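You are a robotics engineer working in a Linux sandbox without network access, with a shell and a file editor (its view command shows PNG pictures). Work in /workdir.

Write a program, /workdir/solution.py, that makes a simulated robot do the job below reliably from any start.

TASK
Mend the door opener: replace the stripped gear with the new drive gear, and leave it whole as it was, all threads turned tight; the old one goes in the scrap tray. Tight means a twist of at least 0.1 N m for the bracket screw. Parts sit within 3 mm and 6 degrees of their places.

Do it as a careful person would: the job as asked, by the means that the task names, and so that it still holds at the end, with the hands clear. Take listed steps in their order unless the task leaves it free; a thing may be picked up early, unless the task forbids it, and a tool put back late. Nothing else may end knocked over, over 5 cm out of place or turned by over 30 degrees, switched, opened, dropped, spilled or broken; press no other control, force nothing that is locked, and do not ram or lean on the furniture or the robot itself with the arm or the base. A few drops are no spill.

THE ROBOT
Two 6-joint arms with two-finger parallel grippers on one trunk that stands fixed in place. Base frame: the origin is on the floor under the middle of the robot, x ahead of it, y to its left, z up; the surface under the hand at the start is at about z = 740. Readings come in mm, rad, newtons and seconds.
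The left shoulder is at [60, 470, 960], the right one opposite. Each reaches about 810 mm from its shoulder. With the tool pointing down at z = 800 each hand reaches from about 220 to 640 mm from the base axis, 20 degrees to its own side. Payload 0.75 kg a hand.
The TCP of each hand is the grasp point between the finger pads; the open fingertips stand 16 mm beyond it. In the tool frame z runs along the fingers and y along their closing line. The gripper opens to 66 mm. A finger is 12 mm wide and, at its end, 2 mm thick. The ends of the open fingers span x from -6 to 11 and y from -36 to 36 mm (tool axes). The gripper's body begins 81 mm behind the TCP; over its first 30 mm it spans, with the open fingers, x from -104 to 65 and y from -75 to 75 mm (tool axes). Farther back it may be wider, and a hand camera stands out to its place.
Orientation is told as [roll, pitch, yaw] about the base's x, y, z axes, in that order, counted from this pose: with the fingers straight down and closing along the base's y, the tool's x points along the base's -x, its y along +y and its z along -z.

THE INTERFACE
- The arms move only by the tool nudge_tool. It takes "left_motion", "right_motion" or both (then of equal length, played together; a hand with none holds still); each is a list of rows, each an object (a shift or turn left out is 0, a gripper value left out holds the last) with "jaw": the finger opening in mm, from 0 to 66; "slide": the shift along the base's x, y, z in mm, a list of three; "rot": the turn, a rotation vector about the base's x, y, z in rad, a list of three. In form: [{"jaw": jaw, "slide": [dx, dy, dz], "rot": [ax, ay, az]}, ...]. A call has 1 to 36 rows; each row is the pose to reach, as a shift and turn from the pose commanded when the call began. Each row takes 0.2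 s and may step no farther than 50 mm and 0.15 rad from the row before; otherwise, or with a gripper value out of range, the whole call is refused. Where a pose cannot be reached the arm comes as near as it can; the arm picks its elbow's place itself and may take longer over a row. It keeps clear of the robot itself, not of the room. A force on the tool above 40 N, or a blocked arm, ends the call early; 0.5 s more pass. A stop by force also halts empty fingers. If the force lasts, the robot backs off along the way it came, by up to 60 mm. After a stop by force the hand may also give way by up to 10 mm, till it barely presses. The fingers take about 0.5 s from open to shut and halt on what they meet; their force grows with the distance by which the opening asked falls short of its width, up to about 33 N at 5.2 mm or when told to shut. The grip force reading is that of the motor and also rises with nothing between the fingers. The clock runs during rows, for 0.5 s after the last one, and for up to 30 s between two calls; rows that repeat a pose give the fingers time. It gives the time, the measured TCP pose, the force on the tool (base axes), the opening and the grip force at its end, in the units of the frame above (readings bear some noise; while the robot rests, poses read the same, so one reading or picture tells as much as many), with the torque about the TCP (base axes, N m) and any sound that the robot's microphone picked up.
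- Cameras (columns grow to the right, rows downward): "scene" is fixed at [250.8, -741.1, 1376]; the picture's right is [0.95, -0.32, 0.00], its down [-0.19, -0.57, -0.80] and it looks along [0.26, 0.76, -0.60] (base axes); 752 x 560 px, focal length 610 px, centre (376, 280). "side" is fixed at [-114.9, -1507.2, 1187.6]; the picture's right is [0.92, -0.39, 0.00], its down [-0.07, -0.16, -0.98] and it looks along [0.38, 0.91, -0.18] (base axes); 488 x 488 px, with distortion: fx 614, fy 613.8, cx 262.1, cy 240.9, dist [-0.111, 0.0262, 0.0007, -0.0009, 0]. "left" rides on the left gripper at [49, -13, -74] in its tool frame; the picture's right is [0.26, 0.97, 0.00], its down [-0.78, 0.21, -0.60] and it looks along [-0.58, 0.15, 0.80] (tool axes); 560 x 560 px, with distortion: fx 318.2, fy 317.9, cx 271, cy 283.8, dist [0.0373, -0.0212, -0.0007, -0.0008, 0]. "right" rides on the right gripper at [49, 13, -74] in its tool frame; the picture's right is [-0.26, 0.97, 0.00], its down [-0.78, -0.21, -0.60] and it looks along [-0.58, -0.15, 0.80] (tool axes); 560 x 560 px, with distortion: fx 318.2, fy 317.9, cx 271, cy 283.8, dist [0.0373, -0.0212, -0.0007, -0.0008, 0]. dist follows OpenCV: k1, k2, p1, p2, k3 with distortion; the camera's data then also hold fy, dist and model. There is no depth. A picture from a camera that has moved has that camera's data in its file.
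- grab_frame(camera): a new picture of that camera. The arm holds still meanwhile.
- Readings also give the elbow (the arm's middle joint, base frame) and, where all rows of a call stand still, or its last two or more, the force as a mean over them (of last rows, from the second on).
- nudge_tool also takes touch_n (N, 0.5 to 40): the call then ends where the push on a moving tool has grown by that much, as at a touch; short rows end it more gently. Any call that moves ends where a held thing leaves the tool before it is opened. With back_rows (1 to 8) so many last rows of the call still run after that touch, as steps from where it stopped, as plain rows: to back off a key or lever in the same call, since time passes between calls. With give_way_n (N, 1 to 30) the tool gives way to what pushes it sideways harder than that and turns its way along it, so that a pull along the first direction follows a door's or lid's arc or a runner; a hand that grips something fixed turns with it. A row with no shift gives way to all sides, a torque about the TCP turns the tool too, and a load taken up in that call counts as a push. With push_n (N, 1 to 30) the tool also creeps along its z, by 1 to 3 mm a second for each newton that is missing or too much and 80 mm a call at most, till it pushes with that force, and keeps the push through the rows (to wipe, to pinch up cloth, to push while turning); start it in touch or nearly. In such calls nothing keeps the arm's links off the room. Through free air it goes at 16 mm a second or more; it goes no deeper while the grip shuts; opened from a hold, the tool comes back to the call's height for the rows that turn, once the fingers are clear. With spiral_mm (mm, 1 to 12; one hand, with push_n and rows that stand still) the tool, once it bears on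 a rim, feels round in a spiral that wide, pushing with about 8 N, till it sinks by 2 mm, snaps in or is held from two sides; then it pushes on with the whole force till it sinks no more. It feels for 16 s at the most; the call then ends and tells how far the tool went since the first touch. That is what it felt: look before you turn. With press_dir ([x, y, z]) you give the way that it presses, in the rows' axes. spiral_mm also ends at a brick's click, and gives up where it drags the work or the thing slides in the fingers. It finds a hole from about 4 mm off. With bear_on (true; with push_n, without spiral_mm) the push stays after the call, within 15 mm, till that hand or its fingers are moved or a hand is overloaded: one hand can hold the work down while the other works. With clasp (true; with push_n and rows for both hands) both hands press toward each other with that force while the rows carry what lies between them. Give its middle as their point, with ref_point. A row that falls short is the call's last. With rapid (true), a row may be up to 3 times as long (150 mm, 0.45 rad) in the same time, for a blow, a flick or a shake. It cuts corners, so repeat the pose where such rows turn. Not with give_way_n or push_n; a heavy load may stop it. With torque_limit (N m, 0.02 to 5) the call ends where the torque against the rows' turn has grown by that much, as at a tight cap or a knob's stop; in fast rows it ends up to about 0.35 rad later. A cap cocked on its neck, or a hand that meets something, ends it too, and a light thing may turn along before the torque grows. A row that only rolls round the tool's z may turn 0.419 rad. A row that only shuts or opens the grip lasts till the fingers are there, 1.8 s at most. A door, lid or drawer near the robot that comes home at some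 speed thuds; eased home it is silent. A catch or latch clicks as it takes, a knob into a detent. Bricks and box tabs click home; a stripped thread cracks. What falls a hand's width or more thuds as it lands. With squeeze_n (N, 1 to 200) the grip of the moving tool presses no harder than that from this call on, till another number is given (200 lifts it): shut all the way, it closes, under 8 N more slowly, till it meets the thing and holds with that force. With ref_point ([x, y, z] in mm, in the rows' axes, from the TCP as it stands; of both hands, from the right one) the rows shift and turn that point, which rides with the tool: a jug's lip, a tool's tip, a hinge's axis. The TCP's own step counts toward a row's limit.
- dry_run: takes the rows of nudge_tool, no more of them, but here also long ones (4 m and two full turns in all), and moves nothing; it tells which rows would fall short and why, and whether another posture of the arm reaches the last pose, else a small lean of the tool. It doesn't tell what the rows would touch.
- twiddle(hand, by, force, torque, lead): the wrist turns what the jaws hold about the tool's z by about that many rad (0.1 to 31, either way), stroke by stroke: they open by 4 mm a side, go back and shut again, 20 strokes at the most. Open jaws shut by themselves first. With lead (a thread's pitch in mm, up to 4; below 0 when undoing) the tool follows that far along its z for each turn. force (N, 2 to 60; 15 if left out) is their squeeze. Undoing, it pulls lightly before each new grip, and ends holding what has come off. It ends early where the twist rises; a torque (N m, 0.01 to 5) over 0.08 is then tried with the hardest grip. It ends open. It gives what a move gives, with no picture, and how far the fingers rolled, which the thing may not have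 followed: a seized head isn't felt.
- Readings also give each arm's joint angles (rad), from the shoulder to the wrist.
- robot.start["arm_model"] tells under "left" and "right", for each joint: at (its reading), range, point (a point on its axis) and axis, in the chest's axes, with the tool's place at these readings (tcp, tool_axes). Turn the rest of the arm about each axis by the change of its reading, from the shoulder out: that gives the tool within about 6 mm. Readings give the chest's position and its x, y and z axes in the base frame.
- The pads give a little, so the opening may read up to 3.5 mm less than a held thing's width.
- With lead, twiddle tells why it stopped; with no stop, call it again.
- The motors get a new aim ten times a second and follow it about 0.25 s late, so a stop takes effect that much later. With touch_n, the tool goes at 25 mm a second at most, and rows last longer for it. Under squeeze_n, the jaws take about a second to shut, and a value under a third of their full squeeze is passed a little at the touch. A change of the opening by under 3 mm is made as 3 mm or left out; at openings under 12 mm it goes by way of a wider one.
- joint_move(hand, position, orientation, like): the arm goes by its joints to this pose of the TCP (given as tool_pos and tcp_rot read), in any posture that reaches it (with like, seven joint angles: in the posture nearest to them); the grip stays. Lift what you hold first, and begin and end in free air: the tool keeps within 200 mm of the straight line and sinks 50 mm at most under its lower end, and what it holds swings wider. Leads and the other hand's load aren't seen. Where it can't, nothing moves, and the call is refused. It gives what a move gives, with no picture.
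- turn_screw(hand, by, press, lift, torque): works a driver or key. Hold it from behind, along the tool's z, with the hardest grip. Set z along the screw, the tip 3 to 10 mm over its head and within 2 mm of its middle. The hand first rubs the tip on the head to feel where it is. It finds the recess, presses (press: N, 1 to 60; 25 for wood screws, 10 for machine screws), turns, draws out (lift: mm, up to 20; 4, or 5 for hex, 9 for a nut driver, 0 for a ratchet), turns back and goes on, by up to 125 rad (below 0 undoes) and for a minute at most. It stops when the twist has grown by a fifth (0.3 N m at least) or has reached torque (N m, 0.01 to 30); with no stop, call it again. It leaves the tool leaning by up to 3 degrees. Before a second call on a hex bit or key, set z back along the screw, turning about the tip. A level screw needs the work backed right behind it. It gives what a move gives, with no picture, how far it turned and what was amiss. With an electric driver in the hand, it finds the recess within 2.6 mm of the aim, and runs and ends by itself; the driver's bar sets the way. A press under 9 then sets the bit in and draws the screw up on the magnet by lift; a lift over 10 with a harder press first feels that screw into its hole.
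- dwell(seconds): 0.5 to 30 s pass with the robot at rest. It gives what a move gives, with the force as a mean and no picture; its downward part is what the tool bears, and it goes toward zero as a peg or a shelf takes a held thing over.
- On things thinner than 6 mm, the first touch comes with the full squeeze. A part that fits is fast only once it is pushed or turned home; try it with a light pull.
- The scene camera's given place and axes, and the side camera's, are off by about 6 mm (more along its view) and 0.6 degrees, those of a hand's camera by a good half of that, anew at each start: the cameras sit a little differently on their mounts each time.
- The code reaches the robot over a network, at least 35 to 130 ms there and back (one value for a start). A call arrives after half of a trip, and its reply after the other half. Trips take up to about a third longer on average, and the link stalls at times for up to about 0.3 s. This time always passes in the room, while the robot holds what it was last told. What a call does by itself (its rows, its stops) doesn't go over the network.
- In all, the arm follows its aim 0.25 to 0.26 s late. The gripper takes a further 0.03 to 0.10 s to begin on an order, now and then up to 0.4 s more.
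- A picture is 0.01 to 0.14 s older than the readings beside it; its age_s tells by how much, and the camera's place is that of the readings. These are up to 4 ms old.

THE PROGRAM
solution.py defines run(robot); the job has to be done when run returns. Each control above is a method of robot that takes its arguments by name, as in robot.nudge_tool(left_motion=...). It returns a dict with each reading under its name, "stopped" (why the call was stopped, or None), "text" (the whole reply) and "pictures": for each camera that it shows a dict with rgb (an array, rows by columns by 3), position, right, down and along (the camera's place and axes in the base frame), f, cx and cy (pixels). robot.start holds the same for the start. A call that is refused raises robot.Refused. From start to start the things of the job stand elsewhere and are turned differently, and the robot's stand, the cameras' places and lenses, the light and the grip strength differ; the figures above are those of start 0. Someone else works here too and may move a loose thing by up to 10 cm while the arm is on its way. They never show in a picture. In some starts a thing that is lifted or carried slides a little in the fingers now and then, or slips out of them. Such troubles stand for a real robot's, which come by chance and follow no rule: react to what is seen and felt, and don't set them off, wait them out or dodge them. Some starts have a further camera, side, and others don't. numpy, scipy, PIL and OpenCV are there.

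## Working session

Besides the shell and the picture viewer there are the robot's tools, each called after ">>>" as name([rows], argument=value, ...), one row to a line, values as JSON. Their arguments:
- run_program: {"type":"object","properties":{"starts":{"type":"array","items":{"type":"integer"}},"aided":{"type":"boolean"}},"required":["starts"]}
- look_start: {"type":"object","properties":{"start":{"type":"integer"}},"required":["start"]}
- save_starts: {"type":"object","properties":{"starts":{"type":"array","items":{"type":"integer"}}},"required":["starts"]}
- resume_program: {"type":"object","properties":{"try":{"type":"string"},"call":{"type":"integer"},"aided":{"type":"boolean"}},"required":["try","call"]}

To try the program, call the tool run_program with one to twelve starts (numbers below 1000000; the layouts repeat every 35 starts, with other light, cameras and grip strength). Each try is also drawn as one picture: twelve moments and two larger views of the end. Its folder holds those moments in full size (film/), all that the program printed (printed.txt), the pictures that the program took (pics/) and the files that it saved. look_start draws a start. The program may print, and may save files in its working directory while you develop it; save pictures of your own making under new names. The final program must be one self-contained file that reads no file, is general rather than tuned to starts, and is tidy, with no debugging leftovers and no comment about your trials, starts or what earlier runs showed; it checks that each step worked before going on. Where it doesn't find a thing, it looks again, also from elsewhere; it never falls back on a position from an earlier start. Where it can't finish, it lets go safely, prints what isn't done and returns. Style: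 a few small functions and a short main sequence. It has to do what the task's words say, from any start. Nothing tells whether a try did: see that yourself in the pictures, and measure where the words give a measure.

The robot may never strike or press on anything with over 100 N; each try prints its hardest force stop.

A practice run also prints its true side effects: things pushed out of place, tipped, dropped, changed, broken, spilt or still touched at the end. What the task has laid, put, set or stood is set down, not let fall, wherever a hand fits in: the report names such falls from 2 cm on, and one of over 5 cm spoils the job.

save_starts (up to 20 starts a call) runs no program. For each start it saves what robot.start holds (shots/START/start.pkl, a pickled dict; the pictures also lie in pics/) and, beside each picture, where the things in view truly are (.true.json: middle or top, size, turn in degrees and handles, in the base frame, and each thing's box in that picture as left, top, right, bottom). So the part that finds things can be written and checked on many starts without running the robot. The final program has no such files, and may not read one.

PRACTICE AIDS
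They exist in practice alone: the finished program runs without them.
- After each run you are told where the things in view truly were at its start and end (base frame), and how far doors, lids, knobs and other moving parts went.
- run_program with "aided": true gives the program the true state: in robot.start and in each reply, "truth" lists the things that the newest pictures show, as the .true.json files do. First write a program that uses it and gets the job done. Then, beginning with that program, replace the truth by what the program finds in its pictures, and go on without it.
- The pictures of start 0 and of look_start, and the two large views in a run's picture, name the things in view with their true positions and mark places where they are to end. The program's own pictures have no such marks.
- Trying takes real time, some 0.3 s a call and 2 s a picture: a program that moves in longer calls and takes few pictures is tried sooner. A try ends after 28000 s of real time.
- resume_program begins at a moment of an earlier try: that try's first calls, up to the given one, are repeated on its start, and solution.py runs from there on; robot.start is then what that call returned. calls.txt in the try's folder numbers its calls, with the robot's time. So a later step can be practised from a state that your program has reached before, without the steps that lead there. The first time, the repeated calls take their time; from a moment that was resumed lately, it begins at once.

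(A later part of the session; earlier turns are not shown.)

>>> run_program(starts=[1000,1001,1002,1003,1004,1005,1006,1007,1008,1009,1010,1011])

```text
start 1000: the program ran to its end; ended at 1508 s after 948 calls; force stops 0; side effects: none; picture: runs/096_start1000/film.png
truly, at the start (base frame, mm): new drive gear middle [594.0, 290.0, 755.0], turned 73.0 degrees; bearing bracket middle [450.0, -40.0, 818.0], turned -90.0 degrees; chain sprocket middle [450.0, -40.0, 833.0], turned -90.0 degrees; bracket screw middle [450.0, 18.0, 811.0], turned -90.0 degrees; bracket screw middle [450.0, -98.0, 811.0], turned -90.0 degrees; shaft cap middle [450.0, -40.0, 851.0], turned -90.0 degrees; stripped gear middle [450.0, -40.0, 789.0], turned -90.0 degrees; scrap tray inside top [498.0, -275.0, 744.0], turned -14.0 degrees; cross screwdriver middle [356.0, -325.0, 848.0], turned -99.0 degrees; screw block middle [343.0, -264.0, 775.0], turned -81.0 degrees; scrap tray middle [498.0, -275.0, 754.0], turned -104.0 degrees
truly, at the end (base frame, mm): new drive gear middle [450.0, -40.0, 789.0], turned 43.0 degrees; bearing bracket middle [450.0, -39.0, 818.0], turned -91.0 degrees; chain sprocket middle [450.0, -40.0, 833.0], turned -96.0 degrees; bracket screw middle [450.0, 18.0, 811.0], turned 47.0 degrees; bracket screw middle [450.0, -98.0, 811.0], turned 96.0 degrees; shaft cap middle [450.0, -40.0, 851.0], turned -92.0 degrees; stripped gear middle [501.0, -272.0, 759.0], turned -155.0 degrees; scrap tray inside top [498.0, -275.0, 744.0], turned -14.0 degrees; cross screwdriver middle [360.0, -326.0, 848.0], turned -121.0 degrees; screw block middle [345.0, -263.0, 775.0], turned -80.0 degrees; scrap tray middle [498.0, -275.0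, 754.0], turned -104.0 degrees
The new gear is in, and the opener is whole again.

start 1001: the program ran to its end; ended at 1476 s after 924 calls; force stops 0; side effects: none; picture: runs/096_start1001/film.png
truly, at the start (base frame, mm): new drive gear middle [539.0, 358.0, 755.0], turned -81.0 degrees; bearing bracket middle [400.0, 10.0, 818.0], turned -90.0 degrees; chain sprocket middle [400.0, 10.0, 833.0], turned -90.0 degrees; bracket screw middle [400.0, 68.0, 811.0], turned -90.0 degrees; bracket screw middle [400.0, -48.0, 811.0], turned -90.0 degrees; shaft cap middle [400.0, 10.0, 851.0], turned -90.0 degrees; stripped gear middle [400.0, 10.0, 789.0], turned -90.0 degrees; scrap tray inside top [523.0, -210.0, 744.0], turned 20.0 degrees; cross screwdriver middle [318.0, -380.0, 848.0], turned -126.0 degrees; screw block middle [335.0, -319.0, 775.0], turned -108.0 degrees; scrap tray middle [523.0, -210.0, 754.0], turned -70.0 degrees
truly, at the end (base frame, mm): new drive gear middle [400.0, 10.0, 789.0], turned -142.0 degrees; bearing bracket middle [400.0, 9.0, 818.0], turned -91.0 degrees; chain sprocket middle [400.0, 10.0, 833.0], turned -89.0 degrees; bracket screw middle [400.0, 68.0, 811.0], turned -141.0 degrees; bracket screw middle [400.0, -48.0, 811.0], turned -135.0 degrees; shaft cap middle [400.0, 10.0, 851.0], turned -88.0 degrees; stripped gear middle [526.0, -209.0, 759.0], turned -157.0 degrees; scrap tray inside top [523.0, -210.0, 744.0], turned 20.0 degrees; cross screwdriver middle [319.0, -381.0, 848.0], turned -137.0 degrees; screw block middle [335.0, -320.0, 775.0], turned -108.0 degrees; scrap tray middle [523.0, -210.0, 754.0], turned -70.0 degrees
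The new gear is in, and the opener is whole again.

start 1002: the program ran to its end; ended at 1613 s after 983 calls; force stops 0; side effects: none; picture: runs/096_start1002/film.png
truly, at the start (base frame, mm): new drive gear middle [487.0, 181.0, 755.0], turned -106.0 degrees; bearing bracket middle [450.0, -140.0, 818.0], turned -90.0 degrees; chain sprocket middle [450.0, -140.0, 833.0], turned -90.0 degrees; bracket screw middle [450.0, -82.0, 811.0], turned -90.0 degrees; bracket screw middle [450.0, -198.0, 811.0], turned -90.0 degrees; shaft cap middle [450.0, -140.0, 851.0], turned -90.0 degrees; stripped gear middle [450.0, -140.0, 789.0], turned -90.0 degrees; scrap tray inside top [562.0, -351.0, 744.0], turned -17.0 degrees; cross screwdriver middle [384.0, -501.0, 848.0], turned -78.0 degrees; screw block middle [349.0, -447.0, 775.0], turned -60.0 degrees; scrap tray middle [562.0, -351.0, 754.0], turned -107.0 degrees
truly, at the end (base frame, mm): new drive gear middle [450.0, -140.0, 789.0], turned 165.0 degrees; bearing bracket middle [450.0, -140.0, 818.0], turned -91.0 degrees; chain sprocket middle [450.0, -140.0, 833.0], turned -94.0 degrees; bracket screw middle [450.0, -82.0, 811.0], turned -126.0 degrees; bracket screw middle [450.0, -198.0, 811.0], turned -161.0 degrees; shaft cap middle [450.0, -140.0, 851.0], turned -103.0 degrees; stripped gear middle [566.0, -348.0, 759.0], turned -77.0 degrees; scrap tray inside top [562.0, -351.0, 744.0], turned -17.0 degrees; cross screwdriver middle [379.0, -499.0, 848.0], turned -53.0 degrees; screw block middle [349.0, -448.0, 775.0], turned -60.0 degrees; scrap tray middle [562.0, -351.0, 754.0], turned -107.0 degrees
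The new gear is in, and the opener is whole again.

start 1003: the program ran to its end; ended at 1490 s after 936 calls; force stops 0; side effects: none; picture: runs/096_start1003/film.png
truly, at the start (base frame, mm): new drive gear middle [505.0, 149.0, 755.0], turned 157.0 degrees; bearing bracket middle [350.0, -40.0, 818.0], turned -90.0 degrees; chain sprocket middle [350.0, -40.0, 833.0], turned -90.0 degrees; bracket screw middle [350.0, 18.0, 811.0], turned -90.0 degrees; bracket screw middle [350.0, -98.0, 811.0], turned -90.0 degrees; shaft cap middle [350.0, -40.0, 851.0], turned -90.0 degrees; stripped gear middle [350.0, -40.0, 789.0], turned -90.0 degrees; scrap tray inside top [496.0, -286.0, 744.0], turned -14.0 degrees; cross screwdriver middle [325.0, -303.0, 848.0], turned -111.0 degrees; screw block middle [325.0, -240.0, 775.0], turned -93.0 degrees; scrap tray middle [496.0, -286.0, 754.0], turned -104.0 degrees; leaflet middle [709.0, -2.0, 873.0], turned -87.0 degrees
truly, at the end (base frame, mm): new drive gear middle [350.0, -41.0, 789.0], turned 112.0 degrees; bearing bracket middle [350.0, -41.0, 818.0], turned -91.0 degrees; chain sprocket middle [350.0, -40.0, 833.0], turned -28.0 degrees; bracket screw middle [350.0, 18.0, 811.0], turned -60.0 degrees; bracket screw middle [350.0, -98.0, 811.0], turned -157.0 degrees; shaft cap middle [350.0, -40.0, 851.0], turned -88.0 degrees; stripped gear middle [497.0, -280.0, 759.0], turned -144.0 degrees; scrap tray inside top [496.0, -286.0, 744.0], turned -14.0 degrees; cross screwdriver middle [324.0, -307.0, 848.0], turned -174.0 degrees; screw block middle [324.0, -239.0, 775.0], turned -93.0 degrees; scrap tray middle [496.0, -286.0, 754.0], turned -104.0 degrees
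The new gear is in, and the opener is whole again.

start 1004: the program ran to its end; ended at 1466 s after 921 calls; force stops 1, the hardest at 40 N; side effects: none; picture: runs/096_start1004/film.png
truly, at the start (base frame, mm): new drive gear middle [466.0, 219.0, 755.0], turned 119.0 degrees; bearing bracket middle [400.0, -40.0, 818.0], turned -90.0 degrees; chain sprocket middle [400.0, -40.0, 833.0], turned -90.0 degrees; bracket screw middle [400.0, 18.0, 811.0], turned -90.0 degrees; bracket screw middle [400.0, -98.0, 811.0], turned -90.0 degrees; shaft cap middle [400.0, -40.0, 851.0], turned -90.0 degrees; stripped gear middle [400.0, -40.0, 789.0], turned -90.0 degrees; scrap tray inside top [484.0, -276.0, 744.0], turned 28.0 degrees; cross screwdriver middle [350.0, -308.0, 848.0], turned -83.0 degrees; screw block middle [321.0, -252.0, 775.0], turned -65.0 degrees; scrap tray middle [484.0, -276.0, 754.0], turned -62.0 degrees; leaflet middle [695.0, 50.0, 873.0], turned -92.0 degrees
truly, at the end (base frame, mm): new drive gear middle [400.0, -40.0, 789.0], turned 128.0 degrees; bearing bracket middle [400.0, -40.0, 818.0], turned -90.0 degrees; chain sprocket middle [400.0, -40.0, 833.0], turned -94.0 degrees; bracket screw middle [400.0, 18.0, 811.0], turned -98.0 degrees; bracket screw middle [400.0, -98.0, 811.0], turned -149.0 degrees; shaft cap middle [400.0, -40.0, 851.0], turned -91.0 degrees; stripped gear middle [487.0, -273.0, 759.0], turned -157.0 degrees; scrap tray inside top [484.0, -276.0, 744.0], turned 28.0 degrees; cross screwdriver middle [350.0, -312.0, 848.0], turned -19.0 degrees; screw block middle [321.0, -251.0, 775.0], turned -65.0 degrees; scrap tray middle [484.0, -276.0, 754.0], turned -62.0 degrees
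The new gear is in, and the opener is whole again.

start 1005: the program ran to its end; ended at 1439 s after 943 calls; force stops 1, the hardest at 40 N; side effects: none; picture: runs/096_start1005/film.png
truly, at the start (base frame, mm): new drive gear middle [492.0, 149.0, 755.0], turned -155.0 degrees; bearing bracket middle [350.0, -90.0, 818.0], turned -90.0 degrees; chain sprocket middle [350.0, -90.0, 833.0], turned -90.0 degrees; bracket screw middle [350.0, -32.0, 811.0], turned -90.0 degrees; bracket screw middle [350.0, -148.0, 811.0], turned -90.0 degrees; shaft cap middle [350.0, -90.0, 851.0], turned -90.0 degrees; stripped gear middle [350.0, -90.0, 789.0], turned -90.0 degrees; scrap tray inside top [498.0, -344.0, 744.0], turned 18.0 degrees; cross screwdriver middle [307.0, -377.0, 848.0], turned -129.0 degrees; screw block middle [326.0, -316.0, 775.0], turned -111.0 degrees; scrap tray middle [498.0, -344.0, 754.0], turned -72.0 degrees
truly, at the end (base frame, mm): new drive gear middle [350.0, -90.0, 789.0], turned -143.0 degrees; bearing bracket middle [349.0, -90.0, 818.0], turned -91.0 degrees; chain sprocket middle [350.0, -90.0, 833.0], turned -90.0 degrees; bracket screw middle [350.0, -32.0, 811.0], turned -108.0 degrees; bracket screw middle [350.0, -148.0, 811.0], turned 127.0 degrees; shaft cap middle [350.0, -90.0, 851.0], turned -90.0 degrees; stripped gear middle [502.0, -340.0, 759.0], turned -166.0 degrees; scrap tray inside top [498.0, -344.0, 744.0], turned 18.0 degrees; cross screwdriver middle [308.0, -377.0, 848.0], turned -145.0 degrees; screw block middle [326.0, -316.0, 775.0], turned -111.0 degrees; scrap tray middle [498.0, -344.0, 754.0], turned -72.0 degrees
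The new gear is in, and the opener is whole again.

start 1006: the program ran to its end; ended at 1486 s after 937 calls; force stops 0; side effects: none; picture: runs/096_start1006/film.png
truly, at the start (base frame, mm): new drive gear middle [585.0, 292.0, 755.0], turned 28.0 degrees; bearing bracket middle [450.0, 10.0, 818.0], turned -90.0 degrees; chain sprocket middle [450.0, 10.0, 833.0], turned -90.0 degrees; bracket screw middle [450.0, 68.0, 811.0], turned -90.0 degrees; bracket screw middle [450.0, -48.0, 811.0], turned -90.0 degrees; shaft cap middle [450.0, 10.0, 851.0], turned -90.0 degrees; stripped gear middle [450.0, 10.0, 789.0], turned -90.0 degrees; scrap tray inside top [578.0, -189.0, 744.0], turned -7.0 degrees; cross screwdriver middle [398.0, -365.0, 848.0], turned -110.0 degrees; screw block middle [397.0, -301.0, 775.0], turned -92.0 degrees
truly, at the end (base frame, mm): new drive gear middle [450.0, 10.0, 789.0], turned -4.0 degrees; bearing bracket middle [450.0, 10.0, 818.0], turned -91.0 degrees; chain sprocket middle [450.0, 10.0, 833.0], turned -88.0 degrees; bracket screw middle [450.0, 68.0, 811.0], turned -176.0 degrees; bracket screw middle [450.0, -48.0, 811.0], turned -131.0 degrees; shaft cap middle [450.0, 10.0, 851.0], turned -86.0 degrees; stripped gear middle [583.0, -194.0, 759.0], turned -111.0 degrees; scrap tray inside top [578.0, -189.0, 744.0], turned -7.0 degrees; cross screwdriver middle [399.0, -363.0, 848.0], turned -117.0 degrees; screw block middle [397.0, -301.0, 775.0], turned -92.0 degrees
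The new gear is in, and the opener is whole again.

start 1007: the program ran to its end; ended at 1446 s after 875 calls; force stops 0; side effects: none; picture: runs/096_start1007/film.png
truly, at the start (base frame, mm): new drive gear middle [517.0, -20.0, 755.0], turned 92.0 degrees; bearing bracket middle [350.0, -40.0, 818.0], turned -90.0 degrees; chain sprocket middle [350.0, -40.0, 833.0], turned -90.0 degrees; bracket screw middle [350.0, 18.0, 811.0], turned -90.0 degrees; bracket screw middle [350.0, -98.0, 811.0], turned -90.0 degrees; shaft cap middle [350.0, -40.0, 851.0], turned -90.0 degrees; stripped gear middle [350.0, -40.0, 789.0], turned -90.0 degrees; scrap tray inside top [491.0, -242.0, 744.0], turned 26.0 degrees; cross screwdriver middle [321.0, -385.0, 848.0], turned -118.0 degrees; screw block middle [329.0, -322.0, 775.0], turned -100.0 degrees; scrap tray middle [491.0, -242.0, 754.0], turned -64.0 degrees; leaflet middle [721.0, 22.0, 873.0], turned -97.0 degrees
truly, at the end (base frame, mm): new drive gear middle [350.0, -40.0, 789.0], turned 81.0 degrees; bearing bracket middle [350.0, -41.0, 818.0], turned -91.0 degrees; chain sprocket middle [350.0, -40.0, 833.0], turned -126.0 degrees; bracket screw middle [350.0, 18.0, 811.0], turned -172.0 degrees; bracket screw middle [350.0, -98.0, 811.0], turned -120.0 degrees; shaft cap middle [350.0, -40.0, 851.0], turned -89.0 degrees; stripped gear middle [492.0, -239.0, 759.0], turned -138.0 degrees; scrap tray inside top [491.0, -242.0, 744.0], turned 26.0 degrees; cross screwdriver middle [324.0, -386.0, 848.0], turned -100.0 degrees; screw block middle [339.0, -324.0, 775.0], turned -106.0 degrees; scrap tray middle [491.0, -242.0, 754.0], turned -64.0 degrees
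The new gear is in, and the opener is whole again.

start 1008: the program ran to its end; ended at 1546 s after 971 calls; force stops 0; side effects: none; picture: runs/096_start1008/film.png
truly, at the start (base frame, mm): new drive gear middle [504.0, 326.0, 755.0], turned -130.0 degrees; bearing bracket middle [450.0, -40.0, 818.0], turned -90.0 degrees; chain sprocket middle [450.0, -40.0, 833.0], turned -90.0 degrees; bracket screw middle [450.0, 18.0, 811.0], turned -90.0 degrees; bracket screw middle [450.0, -98.0, 811.0], turned -90.0 degrees; shaft cap middle [450.0, -40.0, 851.0], turned -90.0 degrees; stripped gear middle [450.0, -40.0, 789.0], turned -90.0 degrees; scrap tray inside top [551.0, -258.0, 744.0], turned 15.0 degrees; cross screwdriver middle [424.0, -420.0, 848.0], turned -81.0 degrees; screw block middle [393.0, -365.0, 775.0], turned -63.0 degrees; scrap tray middle [551.0, -258.0, 754.0], turned -75.0 degrees
truly, at the end (base frame, mm): new drive gear middle [450.0, -40.0, 789.0], turned -163.0 degrees; bearing bracket middle [450.0, -40.0, 818.0], turned -91.0 degrees; chain sprocket middle [450.0, -40.0, 833.0], turned -97.0 degrees; bracket screw middle [450.0, 18.0, 811.0], turned -173.0 degrees; bracket screw middle [450.0, -98.0, 811.0], turned -162.0 degrees; shaft cap middle [450.0, -40.0, 851.0], turned -97.0 degrees; stripped gear middle [556.0, -261.0, 759.0], turned -154.0 degrees; scrap tray inside top [551.0, -258.0, 744.0], turned 15.0 degrees; cross screwdriver middle [418.0, -423.0, 848.0], turned -20.0 degrees; screw block middle [393.0, -365.0, 775.0], turned -63.0 degrees; scrap tray middle [551.0, -258.0, 754.0], turned -75.0 degrees
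The new gear is in, and the opener is whole again.

start 1009: the program ran to its end; ended at 1580 s after 925 calls; force stops 0; side effects: none; picture: runs/096_start1009/film.png
truly, at the start (base frame, mm): new drive gear middle [683.0, 300.0, 755.0], turned 117.0 degrees; bearing bracket middle [400.0, 10.0, 818.0], turned -90.0 degrees; chain sprocket middle [400.0, 10.0, 833.0], turned -90.0 degrees; bracket screw middle [400.0, 68.0, 811.0], turned -90.0 degrees; bracket screw middle [400.0, -48.0, 811.0], turned -90.0 degrees; shaft cap middle [400.0, 10.0, 851.0], turned -90.0 degrees; stripped gear middle [400.0, 10.0, 789.0], turned -90.0 degrees; scrap tray inside top [473.0, -228.0, 744.0], turned -1.0 degrees; cross screwdriver middle [302.0, -296.0, 848.0], turned -108.0 degrees; screw block middle [300.0, -233.0, 775.0], turned -90.0 degrees; scrap tray middle [473.0, -228.0, 754.0], turned -91.0 degrees
truly, at the end (base frame, mm): new drive gear middle [400.0, 10.0, 789.0], turned 79.0 degrees; bearing bracket middle [400.0, 11.0, 818.0], turned -91.0 degrees; chain sprocket middle [400.0, 10.0, 833.0], turned -90.0 degrees; bracket screw middle [400.0, 68.0, 811.0], turned -150.0 degrees; bracket screw middle [400.0, -48.0, 811.0], turned -112.0 degrees; shaft cap middle [400.0, 10.0, 851.0], turned -90.0 degrees; stripped gear middle [478.0, -224.0, 759.0], turned -134.0 degrees; scrap tray inside top [473.0, -228.0, 744.0], turned -1.0 degrees; cross screwdriver middle [300.0, -293.0, 848.0], turned -72.0 degrees; screw block middle [300.0, -233.0, 775.0], turned -90.0 degrees; scrap tray middle [473.0, -228.0, 754.0], turned -91.0 degrees
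The new gear is in, and the opener is whole again.

start 1010: the program ran to its end; ended at 1498 s after 956 calls; force stops 0; side effects: none; picture: runs/096_start1010/film.png
truly, at the start (base frame, mm): new drive gear middle [554.0, 169.0, 755.0], turned -107.0 degrees; bearing bracket middle [400.0, -40.0, 818.0], turned -90.0 degrees; chain sprocket middle [400.0, -40.0, 833.0], turned -90.0 degrees; bracket screw middle [400.0, 18.0, 811.0], turned -90.0 degrees; bracket screw middle [400.0, -98.0, 811.0], turned -90.0 degrees; shaft cap middle [400.0, -40.0, 851.0], turned -90.0 degrees; stripped gear middle [400.0, -40.0, 789.0], turned -90.0 degrees; scrap tray inside top [527.0, -282.0, 744.0], turned -5.0 degrees; cross screwdriver middle [383.0, -379.0, 848.0], turned -74.0 degrees; screw block middle [346.0, -329.0, 775.0], turned -56.0 degrees; scrap tray middle [527.0, -282.0, 754.0], turned -95.0 degrees
truly, at the end (base frame, mm): new drive gear middle [400.0, -40.0, 789.0], turned -69.0 degrees; bearing bracket middle [400.0, -40.0, 818.0], turned -91.0 degrees; chain sprocket middle [400.0, -40.0, 833.0], turned -92.0 degrees; bracket screw middle [400.0, 18.0, 811.0], turned -151.0 degrees; bracket screw middle [400.0, -98.0, 811.0], turned -88.0 degrees; shaft cap middle [400.0, -40.0, 851.0], turned -92.0 degrees; stripped gear middle [528.0, -278.0, 759.0], turned -159.0 degrees; scrap tray inside top [527.0, -282.0, 744.0], turned -5.0 degrees; cross screwdriver middle [378.0, -383.0, 848.0], turned -24.0 degrees; screw block middle [346.0, -329.0, 775.0], turned -56.0 degrees; scrap tray middle [527.0, -282.0, 754.0], turned -95.0 degrees
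The new gear is in, and the opener is whole again.

start 1011: the program ran to its end; ended at 1527 s after 926 calls; force stops 0; side effects: none; picture: runs/096_start1011/film.png
truly, at the start (base frame, mm): new drive gear middle [530.0, 378.0, 755.0], turned 179.0 degrees; bearing bracket middle [400.0, 10.0, 818.0], turned -90.0 degrees; chain sprocket middle [400.0, 10.0, 833.0], turned -90.0 degrees; bracket screw middle [400.0, 68.0, 811.0], turned -90.0 degrees; bracket screw middle [400.0, -48.0, 811.0], turned -90.0 degrees; shaft cap middle [400.0, 10.0, 851.0], turned -90.0 degrees; stripped gear middle [400.0, 10.0, 789.0], turned -90.0 degrees; scrap tray inside top [429.0, -247.0, 744.0], turned -2.0 degrees; cross screwdriver middle [320.0, -327.0, 848.0], turned -99.0 degrees; screw block middle [307.0, -265.0, 775.0], turned -81.0 degrees; scrap tray middle [429.0, -247.0, 754.0], turned -92.0 degrees
truly, at the end (base frame, mm): new drive gear middle [400.0, 10.0, 789.0], turned 97.0 degrees; bearing bracket middle [400.0, 10.0, 818.0], turned -91.0 degrees; chain sprocket middle [400.0, 10.0, 833.0], turned -90.0 degrees; bracket screw middle [400.0, 68.0, 811.0], turned -149.0 degrees; bracket screw middle [400.0, -48.0, 811.0], turned -127.0 degrees; shaft cap middle [400.0, 10.0, 851.0], turned -91.0 degrees; stripped gear middle [435.0, -252.0, 759.0], turned -155.0 degrees; scrap tray inside top [429.0, -247.0, 744.0], turned -2.0 degrees; cross screwdriver middle [318.0, -327.0, 848.0], turned -75.0 degrees; screw block middle [306.0, -265.0, 775.0], turned -81.0 degrees; scrap tray middle [429.0, -247.0, 754.0], turned -92.0 degrees
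The new gear is in, and the opener is whole again.
```

View /workdir/runs/096_start1003/film.png

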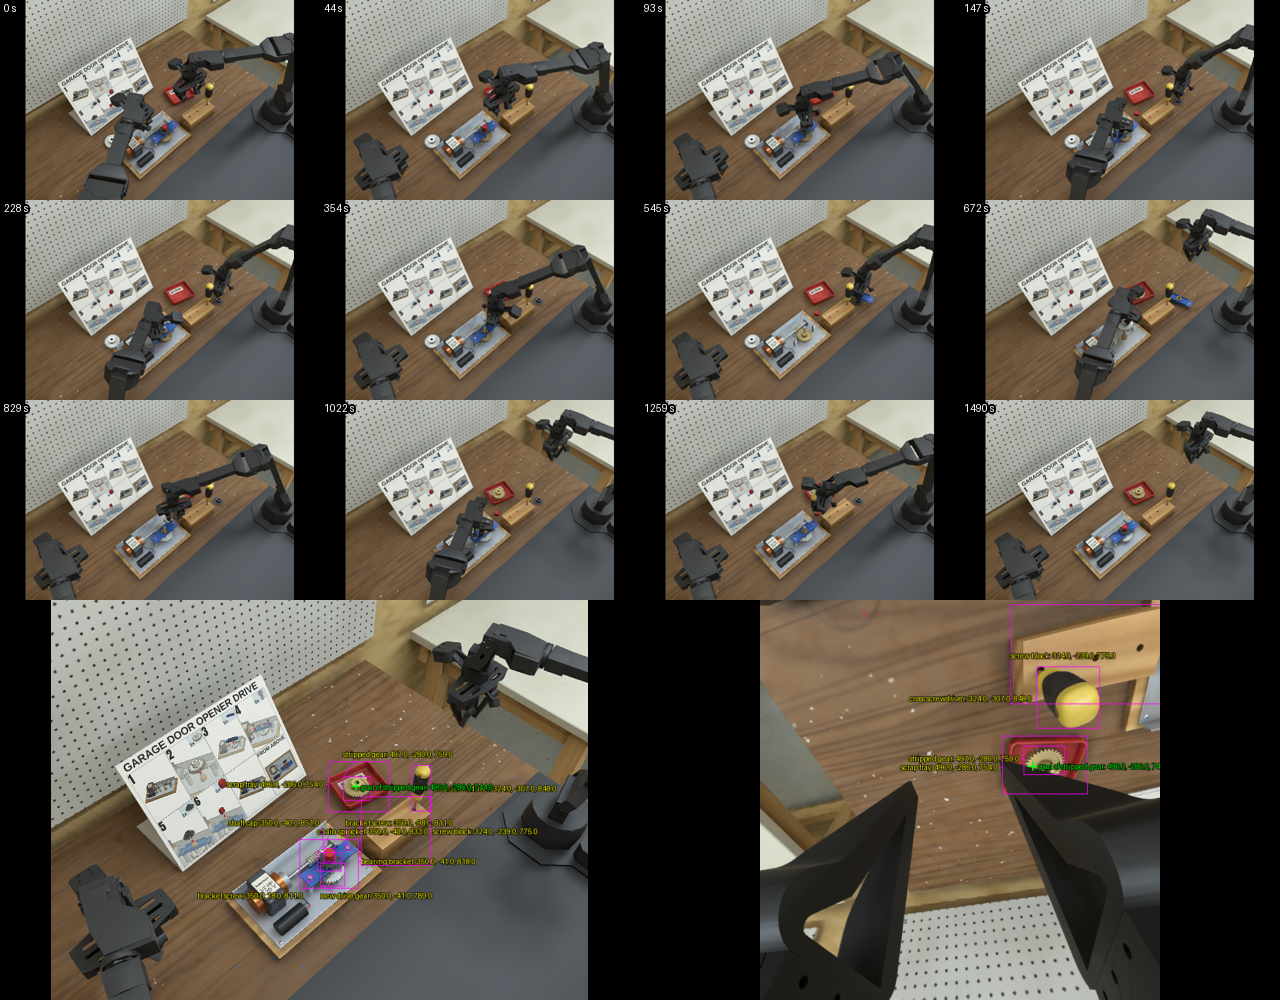

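```bash
cd /workdir; cp solution.py dev/final_096.py; ls runs/096_start1004 runs/096_start1004/film; head -c 1500 runs/096_start1004/calls.txt; echo; grep -il "crack" runs/096_*/calls.txt; for s in 1004 1005; do grep -n -i "force\|stop" runs/096_start$s/calls.txt | head -5; done
```

```text
runs/096_start1004:
calls.txt
film
film.png
pics
printed.txt
solution.py

runs/096_start1004/film:
00_0s.png
01_46s.png
02_95s.png
03_137s.png
04_219s.png
05_342s.png
06_528s.png
07_686s.png
08_847s.png
09_991s.png
10_1221s.png
11_1466s.png
1 0.9 s joint_move
2 3.1 s nudge_tool
3 7.9 s nudge_tool
4 8.9 s dwell
5 9.0 s grab_frame
6 11.3 s joint_move
7 12.2 s nudge_tool
8 15.4 s nudge_tool
9 16.5 s dwell
10 16.5 s grab_frame
11 19.1 s dwell
12 19.2 s grab_frame
13 25.7 s nudge_tool
14 26.8 s dwell
15 26.8 s grab_frame
16 32.5 s nudge_tool
17 37.2 s nudge_tool
18 38.2 s dwell
19 38.3 s grab_frame
20 39.9 s dwell
21 40.0 s grab_frame
22 44.9 s nudge_tool
23 46.0 s dwell
24 46.0 s grab_frame
25 48.8 s nudge_tool
26 53.2 s nudge_tool
27 54.3 s dwell
28 54.4 s grab_frame
29 55.5 s nudge_tool
30 56.5 s nudge_tool
31 58.7 s nudge_tool
32 59.6 s nudge_tool
33 60.6 s nudge_tool
34 62.0 s nudge_tool
35 64.0 s nudge_tool
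36 65.9 s nudge_tool
37 67.9 s nudge_tool
38 68.9 s nudge_tool
39 70.9 s nudge_tool
40 72.8 s nudge_tool
41 74.6 s nudge_tool
42 76.6 s nudge_tool
43 78.6 s nudge_tool
44 79.6 s dwell
45 79.7 s grab_frame
46 80.9 s nudge_tool
47 82.9 s nudge_tool
48 84.8 s nudge_tool
49 85.6 s nudge_tool
50 86.4 s nudge_tool
51 87.2 s nudge_tool
52 89.2 s nudge_tool
53 91.3 s nudge_tool
54 92.4 s dwell
55 92.5 s grab_frame
56 94.9 s nudge_tool
57 96.7 s nudge_tool
58 98.5 s nudge_tool
59 100.7 s nudge_tool
60 102.6 s nudge_tool
61 103.6 s nudge_tool
62 104.5 s nudge_tool
63 105.5 s nudge_tool
64 106.6 s dwell
65 106.6 s grab_frame
66 109.2 s nudge_tool
67 110.2 s nudge_tool
68 111.2 s nudge_tool
69 112.1 s nudge_tool
70 113.6 s nudge_tool
71 115.6 s nudge_tool
72 117.5 s nudge_tool
73 119.5 s nudge_tool
74 121.5 s nudge_tool
```

>>> run_program(starts=[1012,1013,1014,1015,1016,1017,1018,1019,1020,1021,1022,1023])

```text
start 1012: the program ran to its end; ended at 1651 s after 1022 calls; force stops 0; side effects: none; picture: runs/097_start1012/film.png
truly, at the start (base frame, mm): new drive gear middle [612.0, 176.0, 755.0], turned 76.0 degrees; bearing bracket middle [450.0, 60.0, 818.0], turned -90.0 degrees; chain sprocket middle [450.0, 60.0, 833.0], turned -90.0 degrees; bracket screw middle [450.0, 118.0, 811.0], turned -90.0 degrees; bracket screw middle [450.0, 2.0, 811.0], turned -90.0 degrees; shaft cap middle [450.0, 60.0, 851.0], turned -90.0 degrees; stripped gear middle [450.0, 60.0, 789.0], turned -90.0 degrees; scrap tray inside top [674.0, -151.0, 744.0], turned -35.0 degrees; cross screwdriver middle [349.0, -235.0, 848.0], turned -121.0 degrees; screw block middle [360.0, -173.0, 775.0], turned -103.0 degrees; scrap tray middle [674.0, -151.0, 754.0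], turned -125.0 degrees
truly, at the end (base frame, mm): new drive gear middle [450.0, 60.0, 789.0], turned 38.0 degrees; bearing bracket middle [450.0, 61.0, 818.0], turned -91.0 degrees; chain sprocket middle [450.0, 60.0, 833.0], turned -86.0 degrees; bracket screw middle [450.0, 118.0, 811.0], turned -160.0 degrees; bracket screw middle [450.0, 2.0, 811.0], turned -174.0 degrees; shaft cap middle [450.0, 60.0, 851.0], turned -88.0 degrees; stripped gear middle [677.0, -150.0, 759.0], turned -115.0 degrees; scrap tray inside top [674.0, -151.0, 744.0], turned -35.0 degrees; cross screwdriver middle [342.0, -235.0, 848.0], turned -53.0 degrees; screw block middle [360.0, -173.0, 775.0], turned -103.0 degrees
The new gear is in, and the opener is whole again.

start 1013: the program ran to its end; ended at 1075 s after 650 calls; force stops 0; side effects: none; picture: runs/097_start1013/film.png
truly, at the start (base frame, mm): new drive gear middle [669.0, 333.0, 755.0], turned -54.0 degrees; bearing bracket middle [450.0, 60.0, 818.0], turned -90.0 degrees; chain sprocket middle [450.0, 60.0, 833.0], turned -90.0 degrees; bracket screw middle [450.0, 118.0, 811.0], turned -90.0 degrees; bracket screw middle [450.0, 2.0, 811.0], turned -90.0 degrees; shaft cap middle [450.0, 60.0, 851.0], turned -90.0 degrees; stripped gear middle [450.0, 60.0, 789.0], turned -90.0 degrees; scrap tray inside top [526.0, -141.0, 744.0], turned -33.0 degrees; cross screwdriver middle [385.0, -234.0, 848.0], turned -76.0 degrees; screw block middle [349.0, -182.0, 775.0], turned -58.0 degrees; scrap tray middle [526.0, -141.0, 754.0], turned -123.0 degrees
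truly, at the end (base frame, mm): new drive gear middle [450.0, 60.0, 789.0], turned -132.0 degrees; bearing bracket middle [450.0, 60.0, 810.0], turned -83.0 degrees; chain sprocket middle [290.0, 15.0, 748.0], turned -127.0 degrees; bracket screw middle [470.0, 150.0, 763.0], turned 82.0 degrees; shaft cap middle [341.0, 61.0, 748.0], turned -99.0 degrees; stripped gear middle [533.0, -138.0, 759.0], turned -103.0 degrees; scrap tray inside top [526.0, -141.0, 744.0], turned -33.0 degrees; cross screwdriver middle [385.0, -234.0, 848.0], turned -76.0 degrees; screw block middle [349.0, -182.0, 775.0], turned -58.0 degrees
Stopped: the bracket is out of reach. Not done: put the bracket back, run in the right screw, run in the left screw, tighten the right screw, tighten the left screw, put the screwdriver back, put the sprocket back, put the cap back, clear the hands

start 1014: the program ran to its end; ended at 1540 s after 942 calls; force stops 0; side effects: none; picture: runs/097_start1014/film.png
truly, at the start (base frame, mm): new drive gear middle [514.0, 344.0, 755.0], turned -29.0 degrees; bearing bracket middle [450.0, 60.0, 818.0], turned -90.0 degrees; chain sprocket middle [450.0, 60.0, 833.0], turned -90.0 degrees; bracket screw middle [450.0, 118.0, 811.0], turned -90.0 degrees; bracket screw middle [450.0, 2.0, 811.0], turned -90.0 degrees; shaft cap middle [450.0, 60.0, 851.0], turned -90.0 degrees; stripped gear middle [450.0, 60.0, 789.0], turned -90.0 degrees; scrap tray inside top [582.0, -211.0, 744.0], turned -14.0 degrees; cross screwdriver middle [389.0, -311.0, 848.0], turned -80.0 degrees; screw block middle [357.0, -257.0, 775.0], turned -62.0 degrees
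truly, at the end (base frame, mm): new drive gear middle [450.0, 60.0, 789.0], turned -100.0 degrees; bearing bracket middle [450.0, 60.0, 818.0], turned -90.0 degrees; chain sprocket middle [450.0, 60.0, 833.0], turned -84.0 degrees; bracket screw middle [450.0, 118.0, 811.0], turned -155.0 degrees; bracket screw middle [450.0, 2.0, 811.0], turned 156.0 degrees; shaft cap middle [450.0, 60.0, 851.0], turned -85.0 degrees; stripped gear middle [585.0, -208.0, 759.0], turned -113.0 degrees; scrap tray inside top [582.0, -211.0, 744.0], turned -14.0 degrees; cross screwdriver middle [388.0, -309.0, 848.0], turned -66.0 degrees; screw block middle [357.0, -257.0, 775.0], turned -61.0 degrees
The new gear is in, and the opener is whole again.

start 1015: the program ran to its end; ended at 1458 s after 922 calls; force stops 0; side effects: none; picture: runs/097_start1015/film.png
truly, at the start (base frame, mm): new drive gear middle [483.0, 324.0, 755.0], turned -6.0 degrees; bearing bracket middle [450.0, -40.0, 818.0], turned -90.0 degrees; chain sprocket middle [450.0, -40.0, 833.0], turned -90.0 degrees; bracket screw middle [450.0, 18.0, 811.0], turned -90.0 degrees; bracket screw middle [450.0, -98.0, 811.0], turned -90.0 degrees; shaft cap middle [450.0, -40.0, 851.0], turned -90.0 degrees; stripped gear middle [450.0, -40.0, 789.0], turned -90.0 degrees; scrap tray inside top [547.0, -323.0, 744.0], turned 4.0 degrees; cross screwdriver middle [424.0, -339.0, 848.0], turned -96.0 degrees; screw block middle [408.0, -278.0, 775.0], turned -78.0 degrees; scrap tray middle [547.0, -323.0, 754.0], turned -86.0 degrees
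truly, at the end (base frame, mm): new drive gear middle [450.0, -40.0, 789.0], turned -37.0 degrees; bearing bracket middle [450.0, -40.0, 818.0], turned -91.0 degrees; chain sprocket middle [450.0, -40.0, 833.0], turned -96.0 degrees; bracket screw middle [450.0, 18.0, 811.0], turned 123.0 degrees; bracket screw middle [450.0, -98.0, 811.0], turned -71.0 degrees; shaft cap middle [450.0, -40.0, 851.0], turned -94.0 degrees; stripped gear middle [552.0, -318.0, 759.0], turned -160.0 degrees; scrap tray inside top [547.0, -323.0, 744.0], turned 4.0 degrees; cross screwdriver middle [426.0, -339.0, 848.0], turned -88.0 degrees; screw block middle [409.0, -278.0, 775.0], turned -77.0 degrees; scrap tray middle [547.0, -323.0, 754.0], turned -86.0 degrees
The new gear is in, and the opener is whole again.

start 1016: the program ran to its end; ended at 1471 s after 933 calls; force stops 1, the hardest at 40 N; side effects: none; picture: runs/097_start1016/film.png
truly, at the start (base frame, mm): new drive gear middle [377.0, 179.0, 755.0], turned -69.0 degrees; bearing bracket middle [450.0, -90.0, 818.0], turned -90.0 degrees; chain sprocket middle [450.0, -90.0, 833.0], turned -90.0 degrees; bracket screw middle [450.0, -32.0, 811.0], turned -90.0 degrees; bracket screw middle [450.0, -148.0, 811.0], turned -90.0 degrees; shaft cap middle [450.0, -90.0, 851.0], turned -90.0 degrees; stripped gear middle [450.0, -90.0, 789.0], turned -90.0 degrees; scrap tray inside top [601.0, -303.0, 744.0], turned 0.0 degrees; cross screwdriver middle [458.0, -364.0, 848.0], turned -91.0 degrees; screw block middle [437.0, -304.0, 775.0], turned -73.0 degrees; scrap tray middle [601.0, -303.0, 754.0], turned -90.0 degrees; leaflet middle [817.0, -170.0, 873.0], turned -82.0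 degrees
truly, at the end (base frame, mm): new drive gear middle [450.0, -90.0, 789.0], turned -37.0 degrees; bearing bracket middle [450.0, -90.0, 818.0], turned -90.0 degrees; chain sprocket middle [450.0, -90.0, 833.0], turned -99.0 degrees; bracket screw middle [450.0, -32.0, 811.0], turned -92.0 degrees; bracket screw middle [450.0, -148.0, 811.0], turned -125.0 degrees; shaft cap middle [450.0, -90.0, 851.0], turned -92.0 degrees; stripped gear middle [602.0, -303.0, 759.0], turned -158.0 degrees; scrap tray inside top [601.0, -303.0, 744.0], turned 0.0 degrees; cross screwdriver middle [453.0, -363.0, 848.0], turned -46.0 degrees; screw block middle [437.0, -304.0, 775.0], turned -73.0 degrees
The new gear is in, and the opener is whole again.

start 1017: the program ran to its end; ended at 2025 s after 1285 calls; force stops 1, the hardest at 46 N; side effects: none; picture: runs/097_start1017/film.png
truly, at the start (base frame, mm): new drive gear middle [603.0, 124.0, 755.0], turned 151.0 degrees; bearing bracket middle [450.0, 60.0, 818.0], turned -90.0 degrees; chain sprocket middle [450.0, 60.0, 833.0], turned -90.0 degrees; bracket screw middle [450.0, 118.0, 811.0], turned -90.0 degrees; bracket screw middle [450.0, 2.0, 811.0], turned -90.0 degrees; shaft cap middle [450.0, 60.0, 851.0], turned -90.0 degrees; stripped gear middle [450.0, 60.0, 789.0], turned -90.0 degrees; scrap tray inside top [627.0, -147.0, 744.0], turned 11.0 degrees; cross screwdriver middle [332.0, -287.0, 848.0], turned -124.0 degrees; screw block middle [346.0, -225.0, 775.0], turned -106.0 degrees; scrap tray middle [627.0, -147.0, 754.0], turned -79.0 degrees
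truly, at the end (base frame, mm): new drive gear middle [450.0, 60.0, 789.0], turned 152.0 degrees; bearing bracket middle [450.0, 60.0, 818.0], turned -91.0 degrees; chain sprocket middle [450.0, 60.0, 833.0], turned -86.0 degrees; bracket screw middle [450.0, 118.0, 811.0], turned -179.0 degrees; bracket screw middle [450.0, 2.0, 811.0], turned -67.0 degrees; shaft cap middle [450.0, 60.0, 851.0], turned -81.0 degrees; stripped gear middle [636.0, -153.0, 759.0], turned -115.0 degrees; scrap tray inside top [627.0, -147.0, 744.0], turned 11.0 degrees; cross screwdriver middle [327.0, -287.0, 848.0], turned -56.0 degrees; screw block middle [347.0, -225.0, 775.0], turned -105.0 degrees
The new gear is in, and the opener is whole again.

start 1018: the program ran to its end; ended at 1683 s after 1046 calls; force stops 0; side effects: none; picture: runs/097_start1018/film.png
truly, at the start (base frame, mm): new drive gear middle [480.0, 429.0, 755.0], turned -46.0 degrees; bearing bracket middle [450.0, 60.0, 818.0], turned -90.0 degrees; chain sprocket middle [450.0, 60.0, 833.0], turned -90.0 degrees; bracket screw middle [450.0, 118.0, 811.0], turned -90.0 degrees; bracket screw middle [450.0, 2.0, 811.0], turned -90.0 degrees; shaft cap middle [450.0, 60.0, 851.0], turned -90.0 degrees; stripped gear middle [450.0, 60.0, 789.0], turned -90.0 degrees; scrap tray inside top [545.0, -194.0, 744.0], turned 16.0 degrees; cross screwdriver middle [352.0, -187.0, 848.0], turned -95.0 degrees; screw block middle [334.0, -126.0, 775.0], turned -77.0 degrees; scrap tray middle [545.0, -194.0, 754.0], turned -74.0 degrees
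truly, at the end (base frame, mm): new drive gear middle [450.0, 60.0, 789.0], turned -126.0 degrees; bearing bracket middle [449.0, 60.0, 818.0], turned -90.0 degrees; chain sprocket middle [450.0, 60.0, 833.0], turned -83.0 degrees; bracket screw middle [450.0, 118.0, 811.0], turned -144.0 degrees; bracket screw middle [450.0, 2.0, 811.0], turned -177.0 degrees; shaft cap middle [450.0, 60.0, 851.0], turned -82.0 degrees; stripped gear middle [547.0, -186.0, 759.0], turned -115.0 degrees; scrap tray inside top [545.0, -194.0, 744.0], turned 16.0 degrees; cross screwdriver middle [345.0, -190.0, 848.0], turned -28.0 degrees; screw block middle [334.0, -127.0, 775.0], turned -77.0 degrees; scrap tray middle [545.0, -194.0, 754.0], turned -74.0 degrees
The new gear is in, and the opener is whole again.

start 1019: the program ran to its end; ended at 1398 s after 835 calls; force stops 0; side effects: none; picture: runs/097_start1019/film.png
truly, at the start (base frame, mm): new drive gear middle [366.0, 326.0, 755.0], turned 27.0 degrees; bearing bracket middle [350.0, 60.0, 818.0], turned -90.0 degrees; chain sprocket middle [350.0, 60.0, 833.0], turned -90.0 degrees; bracket screw middle [350.0, 118.0, 811.0], turned -90.0 degrees; bracket screw middle [350.0, 2.0, 811.0], turned -90.0 degrees; shaft cap middle [350.0, 60.0, 851.0], turned -90.0 degrees; stripped gear middle [350.0, 60.0, 789.0], turned -90.0 degrees; scrap tray inside top [466.0, -116.0, 744.0], turned 13.0 degrees; cross screwdriver middle [315.0, -286.0, 848.0], turned -118.0 degrees; screw block middle [323.0, -224.0, 775.0], turned -100.0 degrees; scrap tray middle [466.0, -116.0, 754.0], turned -77.0 degrees; leaflet middle [698.0, 137.0, 873.0], turned -90.0 degrees
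truly, at the end (base frame, mm): new drive gear middle [350.0, 61.0, 789.0], turned -21.0 degrees; bearing bracket middle [350.0, 59.0, 818.0], turned -91.0 degrees; chain sprocket middle [384.0, 421.0, 748.0], turned -45.0 degrees; bracket screw middle [350.0, 118.0, 811.0], turned -113.0 degrees; bracket screw middle [350.0, 2.0, 811.0], turned -84.0 degrees; shaft cap middle [253.0, 299.0, 748.0], turned -78.0 degrees; stripped gear middle [469.0, -120.0, 759.0], turned -128.0 degrees; scrap tray inside top [467.0, -116.0, 744.0], turned 13.0 degrees; cross screwdriver middle [315.0, -286.0, 848.0], turned -118.0 degrees; screw block middle [323.0, -224.0, 775.0], turned -100.0 degrees
Stopped: the screwdriver was not seen standing in its block. Not done: tighten the right screw, tighten the left screw, put the screwdriver back, put the sprocket back, put the cap back, clear the hands

start 1020: the program ran to its end; ended at 1435 s after 920 calls; force stops 0; side effects: none; picture: runs/097_start1020/film.png
truly, at the start (base frame, mm): new drive gear middle [399.0, 272.0, 755.0], turned -113.0 degrees; bearing bracket middle [400.0, -40.0, 818.0], turned -90.0 degrees; chain sprocket middle [400.0, -40.0, 833.0], turned -90.0 degrees; bracket screw middle [400.0, 18.0, 811.0], turned -90.0 degrees; bracket screw middle [400.0, -98.0, 811.0], turned -90.0 degrees; shaft cap middle [400.0, -40.0, 851.0], turned -90.0 degrees; stripped gear middle [400.0, -40.0, 789.0], turned -90.0 degrees; scrap tray inside top [538.0, -281.0, 744.0], turned -7.0 degrees; cross screwdriver middle [424.0, -335.0, 848.0], turned -105.0 degrees; screw block middle [418.0, -272.0, 775.0], turned -87.0 degrees
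truly, at the end (base frame, mm): new drive gear middle [400.0, -40.0, 789.0], turned -139.0 degrees; bearing bracket middle [400.0, -41.0, 818.0], turned -90.0 degrees; chain sprocket middle [400.0, -40.0, 833.0], turned -91.0 degrees; bracket screw middle [400.0, 18.0, 811.0], turned -135.0 degrees; shaft cap middle [400.0, -40.0, 851.0], turned -69.0 degrees; stripped gear middle [538.0, -278.0, 759.0], turned -166.0 degrees; scrap tray inside top [538.0, -281.0, 744.0], turned -7.0 degrees; cross screwdriver middle [418.0, -337.0, 848.0], turned -35.0 degrees; screw block middle [418.0, -272.0, 775.0], turned -87.0 degrees; scrap tray middle [538.0, -281.0, 754.0], turned -97.0 degrees
The new gear is in, and the opener is whole again.

start 1021: the program ran to its end; ended at 1453 s after 893 calls; force stops 0; side effects: none; picture: runs/097_start1021/film.png
truly, at the start (base frame, mm): new drive gear middle [635.0, 357.0, 755.0], turned 88.0 degrees; bearing bracket middle [400.0, 10.0, 818.0], turned -90.0 degrees; chain sprocket middle [400.0, 10.0, 833.0], turned -90.0 degrees; bracket screw middle [400.0, 68.0, 811.0], turned -90.0 degrees; bracket screw middle [400.0, -48.0, 811.0], turned -90.0 degrees; shaft cap middle [400.0, 10.0, 851.0], turned -90.0 degrees; stripped gear middle [400.0, 10.0, 789.0], turned -90.0 degrees; scrap tray inside top [520.0, -204.0, 744.0], turned 21.0 degrees; cross screwdriver middle [294.0, -321.0, 848.0], turned -114.0 degrees; screw block middle [299.0, -258.0, 775.0], turned -96.0 degrees; scrap tray middle [520.0, -204.0, 754.0], turned -69.0 degrees; leaflet middle [719.0, -56.0, 873.0], turned -87.0 degrees
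truly, at the end (base frame, mm): new drive gear middle [400.0, 10.0, 789.0], turned 8.0 degrees; bearing bracket middle [400.0, 10.0, 818.0], turned -91.0 degrees; chain sprocket middle [400.0, 10.0, 833.0], turned -89.0 degrees; bracket screw middle [400.0, 68.0, 811.0], turned -148.0 degrees; bracket screw middle [400.0, -48.0, 811.0], turned -111.0 degrees; shaft cap middle [400.0, 10.0, 851.0], turned -90.0 degrees; stripped gear middle [518.0, -202.0, 759.0], turned -137.0 degrees; scrap tray inside top [520.0, -204.0, 744.0], turned 20.0 degrees; cross screwdriver middle [294.0, -325.0, 848.0], turned -173.0 degrees; screw block middle [299.0, -258.0, 775.0], turned -96.0 degrees; scrap tray middle [520.0, -204.0, 754.0], turned -70.0 degrees
The new gear is in, and the opener is whole again.

start 1022: the program ran to its end; ended at 1988 s after 1263 calls; force stops 1, the hardest at 40 N; side effects: none; picture: runs/097_start1022/film.png
truly, at the start (base frame, mm): new drive gear middle [641.0, 381.0, 755.0], turned -109.0 degrees; bearing bracket middle [450.0, -40.0, 818.0], turned -90.0 degrees; chain sprocket middle [450.0, -40.0, 833.0], turned -90.0 degrees; bracket screw middle [450.0, 18.0, 811.0], turned -90.0 degrees; bracket screw middle [450.0, -98.0, 811.0], turned -90.0 degrees; shaft cap middle [450.0, -40.0, 851.0], turned -90.0 degrees; stripped gear middle [450.0, -40.0, 789.0], turned -90.0 degrees; scrap tray inside top [575.0, -323.0, 744.0], turned -16.0 degrees; cross screwdriver middle [345.0, -405.0, 848.0], turned -97.0 degrees; screw block middle [330.0, -343.0, 775.0], turned -79.0 degrees; scrap tray middle [575.0, -323.0, 754.0], turned -106.0 degrees; leaflet middle [692.0, 30.0, 873.0], turned -89.0 degrees
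truly, at the end (base frame, mm): new drive gear middle [450.0, -40.0, 789.0], turned -154.0 degrees; bearing bracket middle [450.0, -41.0, 818.0], turned -89.0 degrees; chain sprocket middle [450.0, -40.0, 833.0], turned -95.0 degrees; bracket screw middle [450.0, 18.0, 811.0], turned -140.0 degrees; bracket screw middle [450.0, -98.0, 811.0], turned -69.0 degrees; shaft cap middle [450.0, -40.0, 851.0], turned -93.0 degrees; stripped gear middle [576.0, -327.0, 759.0], turned -163.0 degrees; scrap tray inside top [575.0, -323.0, 744.0], turned -16.0 degrees; cross screwdriver middle [343.0, -402.0, 848.0], turned -74.0 degrees; screw block middle [331.0, -344.0, 775.0], turned -78.0 degrees; scrap tray middle [575.0, -323.0, 754.0], turned -106.0 degrees
The new gear is in, and the opener is whole again.

start 1023: the program ran to its end; ended at 1517 s after 987 calls; force stops 0; side effects: none; picture: runs/097_start1023/film.png
truly, at the start (base frame, mm): new drive gear middle [526.0, 341.0, 755.0], turned 95.0 degrees; bearing bracket middle [450.0, 60.0, 818.0], turned -90.0 degrees; chain sprocket middle [450.0, 60.0, 833.0], turned -90.0 degrees; bracket screw middle [450.0, 118.0, 811.0], turned -90.0 degrees; bracket screw middle [450.0, 2.0, 811.0], turned -90.0 degrees; shaft cap middle [450.0, 60.0, 851.0], turned -90.0 degrees; stripped gear middle [450.0, 60.0, 789.0], turned -90.0 degrees; scrap tray inside top [589.0, -158.0, 744.0], turned -20.0 degrees; cross screwdriver middle [340.0, -227.0, 848.0], turned -121.0 degrees; screw block middle [351.0, -165.0, 775.0], turned -103.0 degrees
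truly, at the end (base frame, mm): new drive gear middle [450.0, 60.0, 789.0], turned 23.0 degrees; bearing bracket middle [450.0, 60.0, 818.0], turned -89.0 degrees; chain sprocket middle [450.0, 60.0, 833.0], turned -81.0 degrees; bracket screw middle [450.0, 118.0, 811.0], turned -171.0 degrees; bracket screw middle [450.0, 2.0, 811.0], turned -119.0 degrees; shaft cap middle [450.0, 60.0, 851.0], turned -82.0 degrees; stripped gear middle [596.0, -160.0, 759.0], turned -110.0 degrees; scrap tray inside top [589.0, -158.0, 744.0], turned -20.0 degrees; cross screwdriver middle [336.0, -231.0, 848.0], turned -41.0 degrees; screw block middle [352.0, -165.0, 775.0], turned -103.0 degrees
The new gear is in, and the opener is whole again.
```

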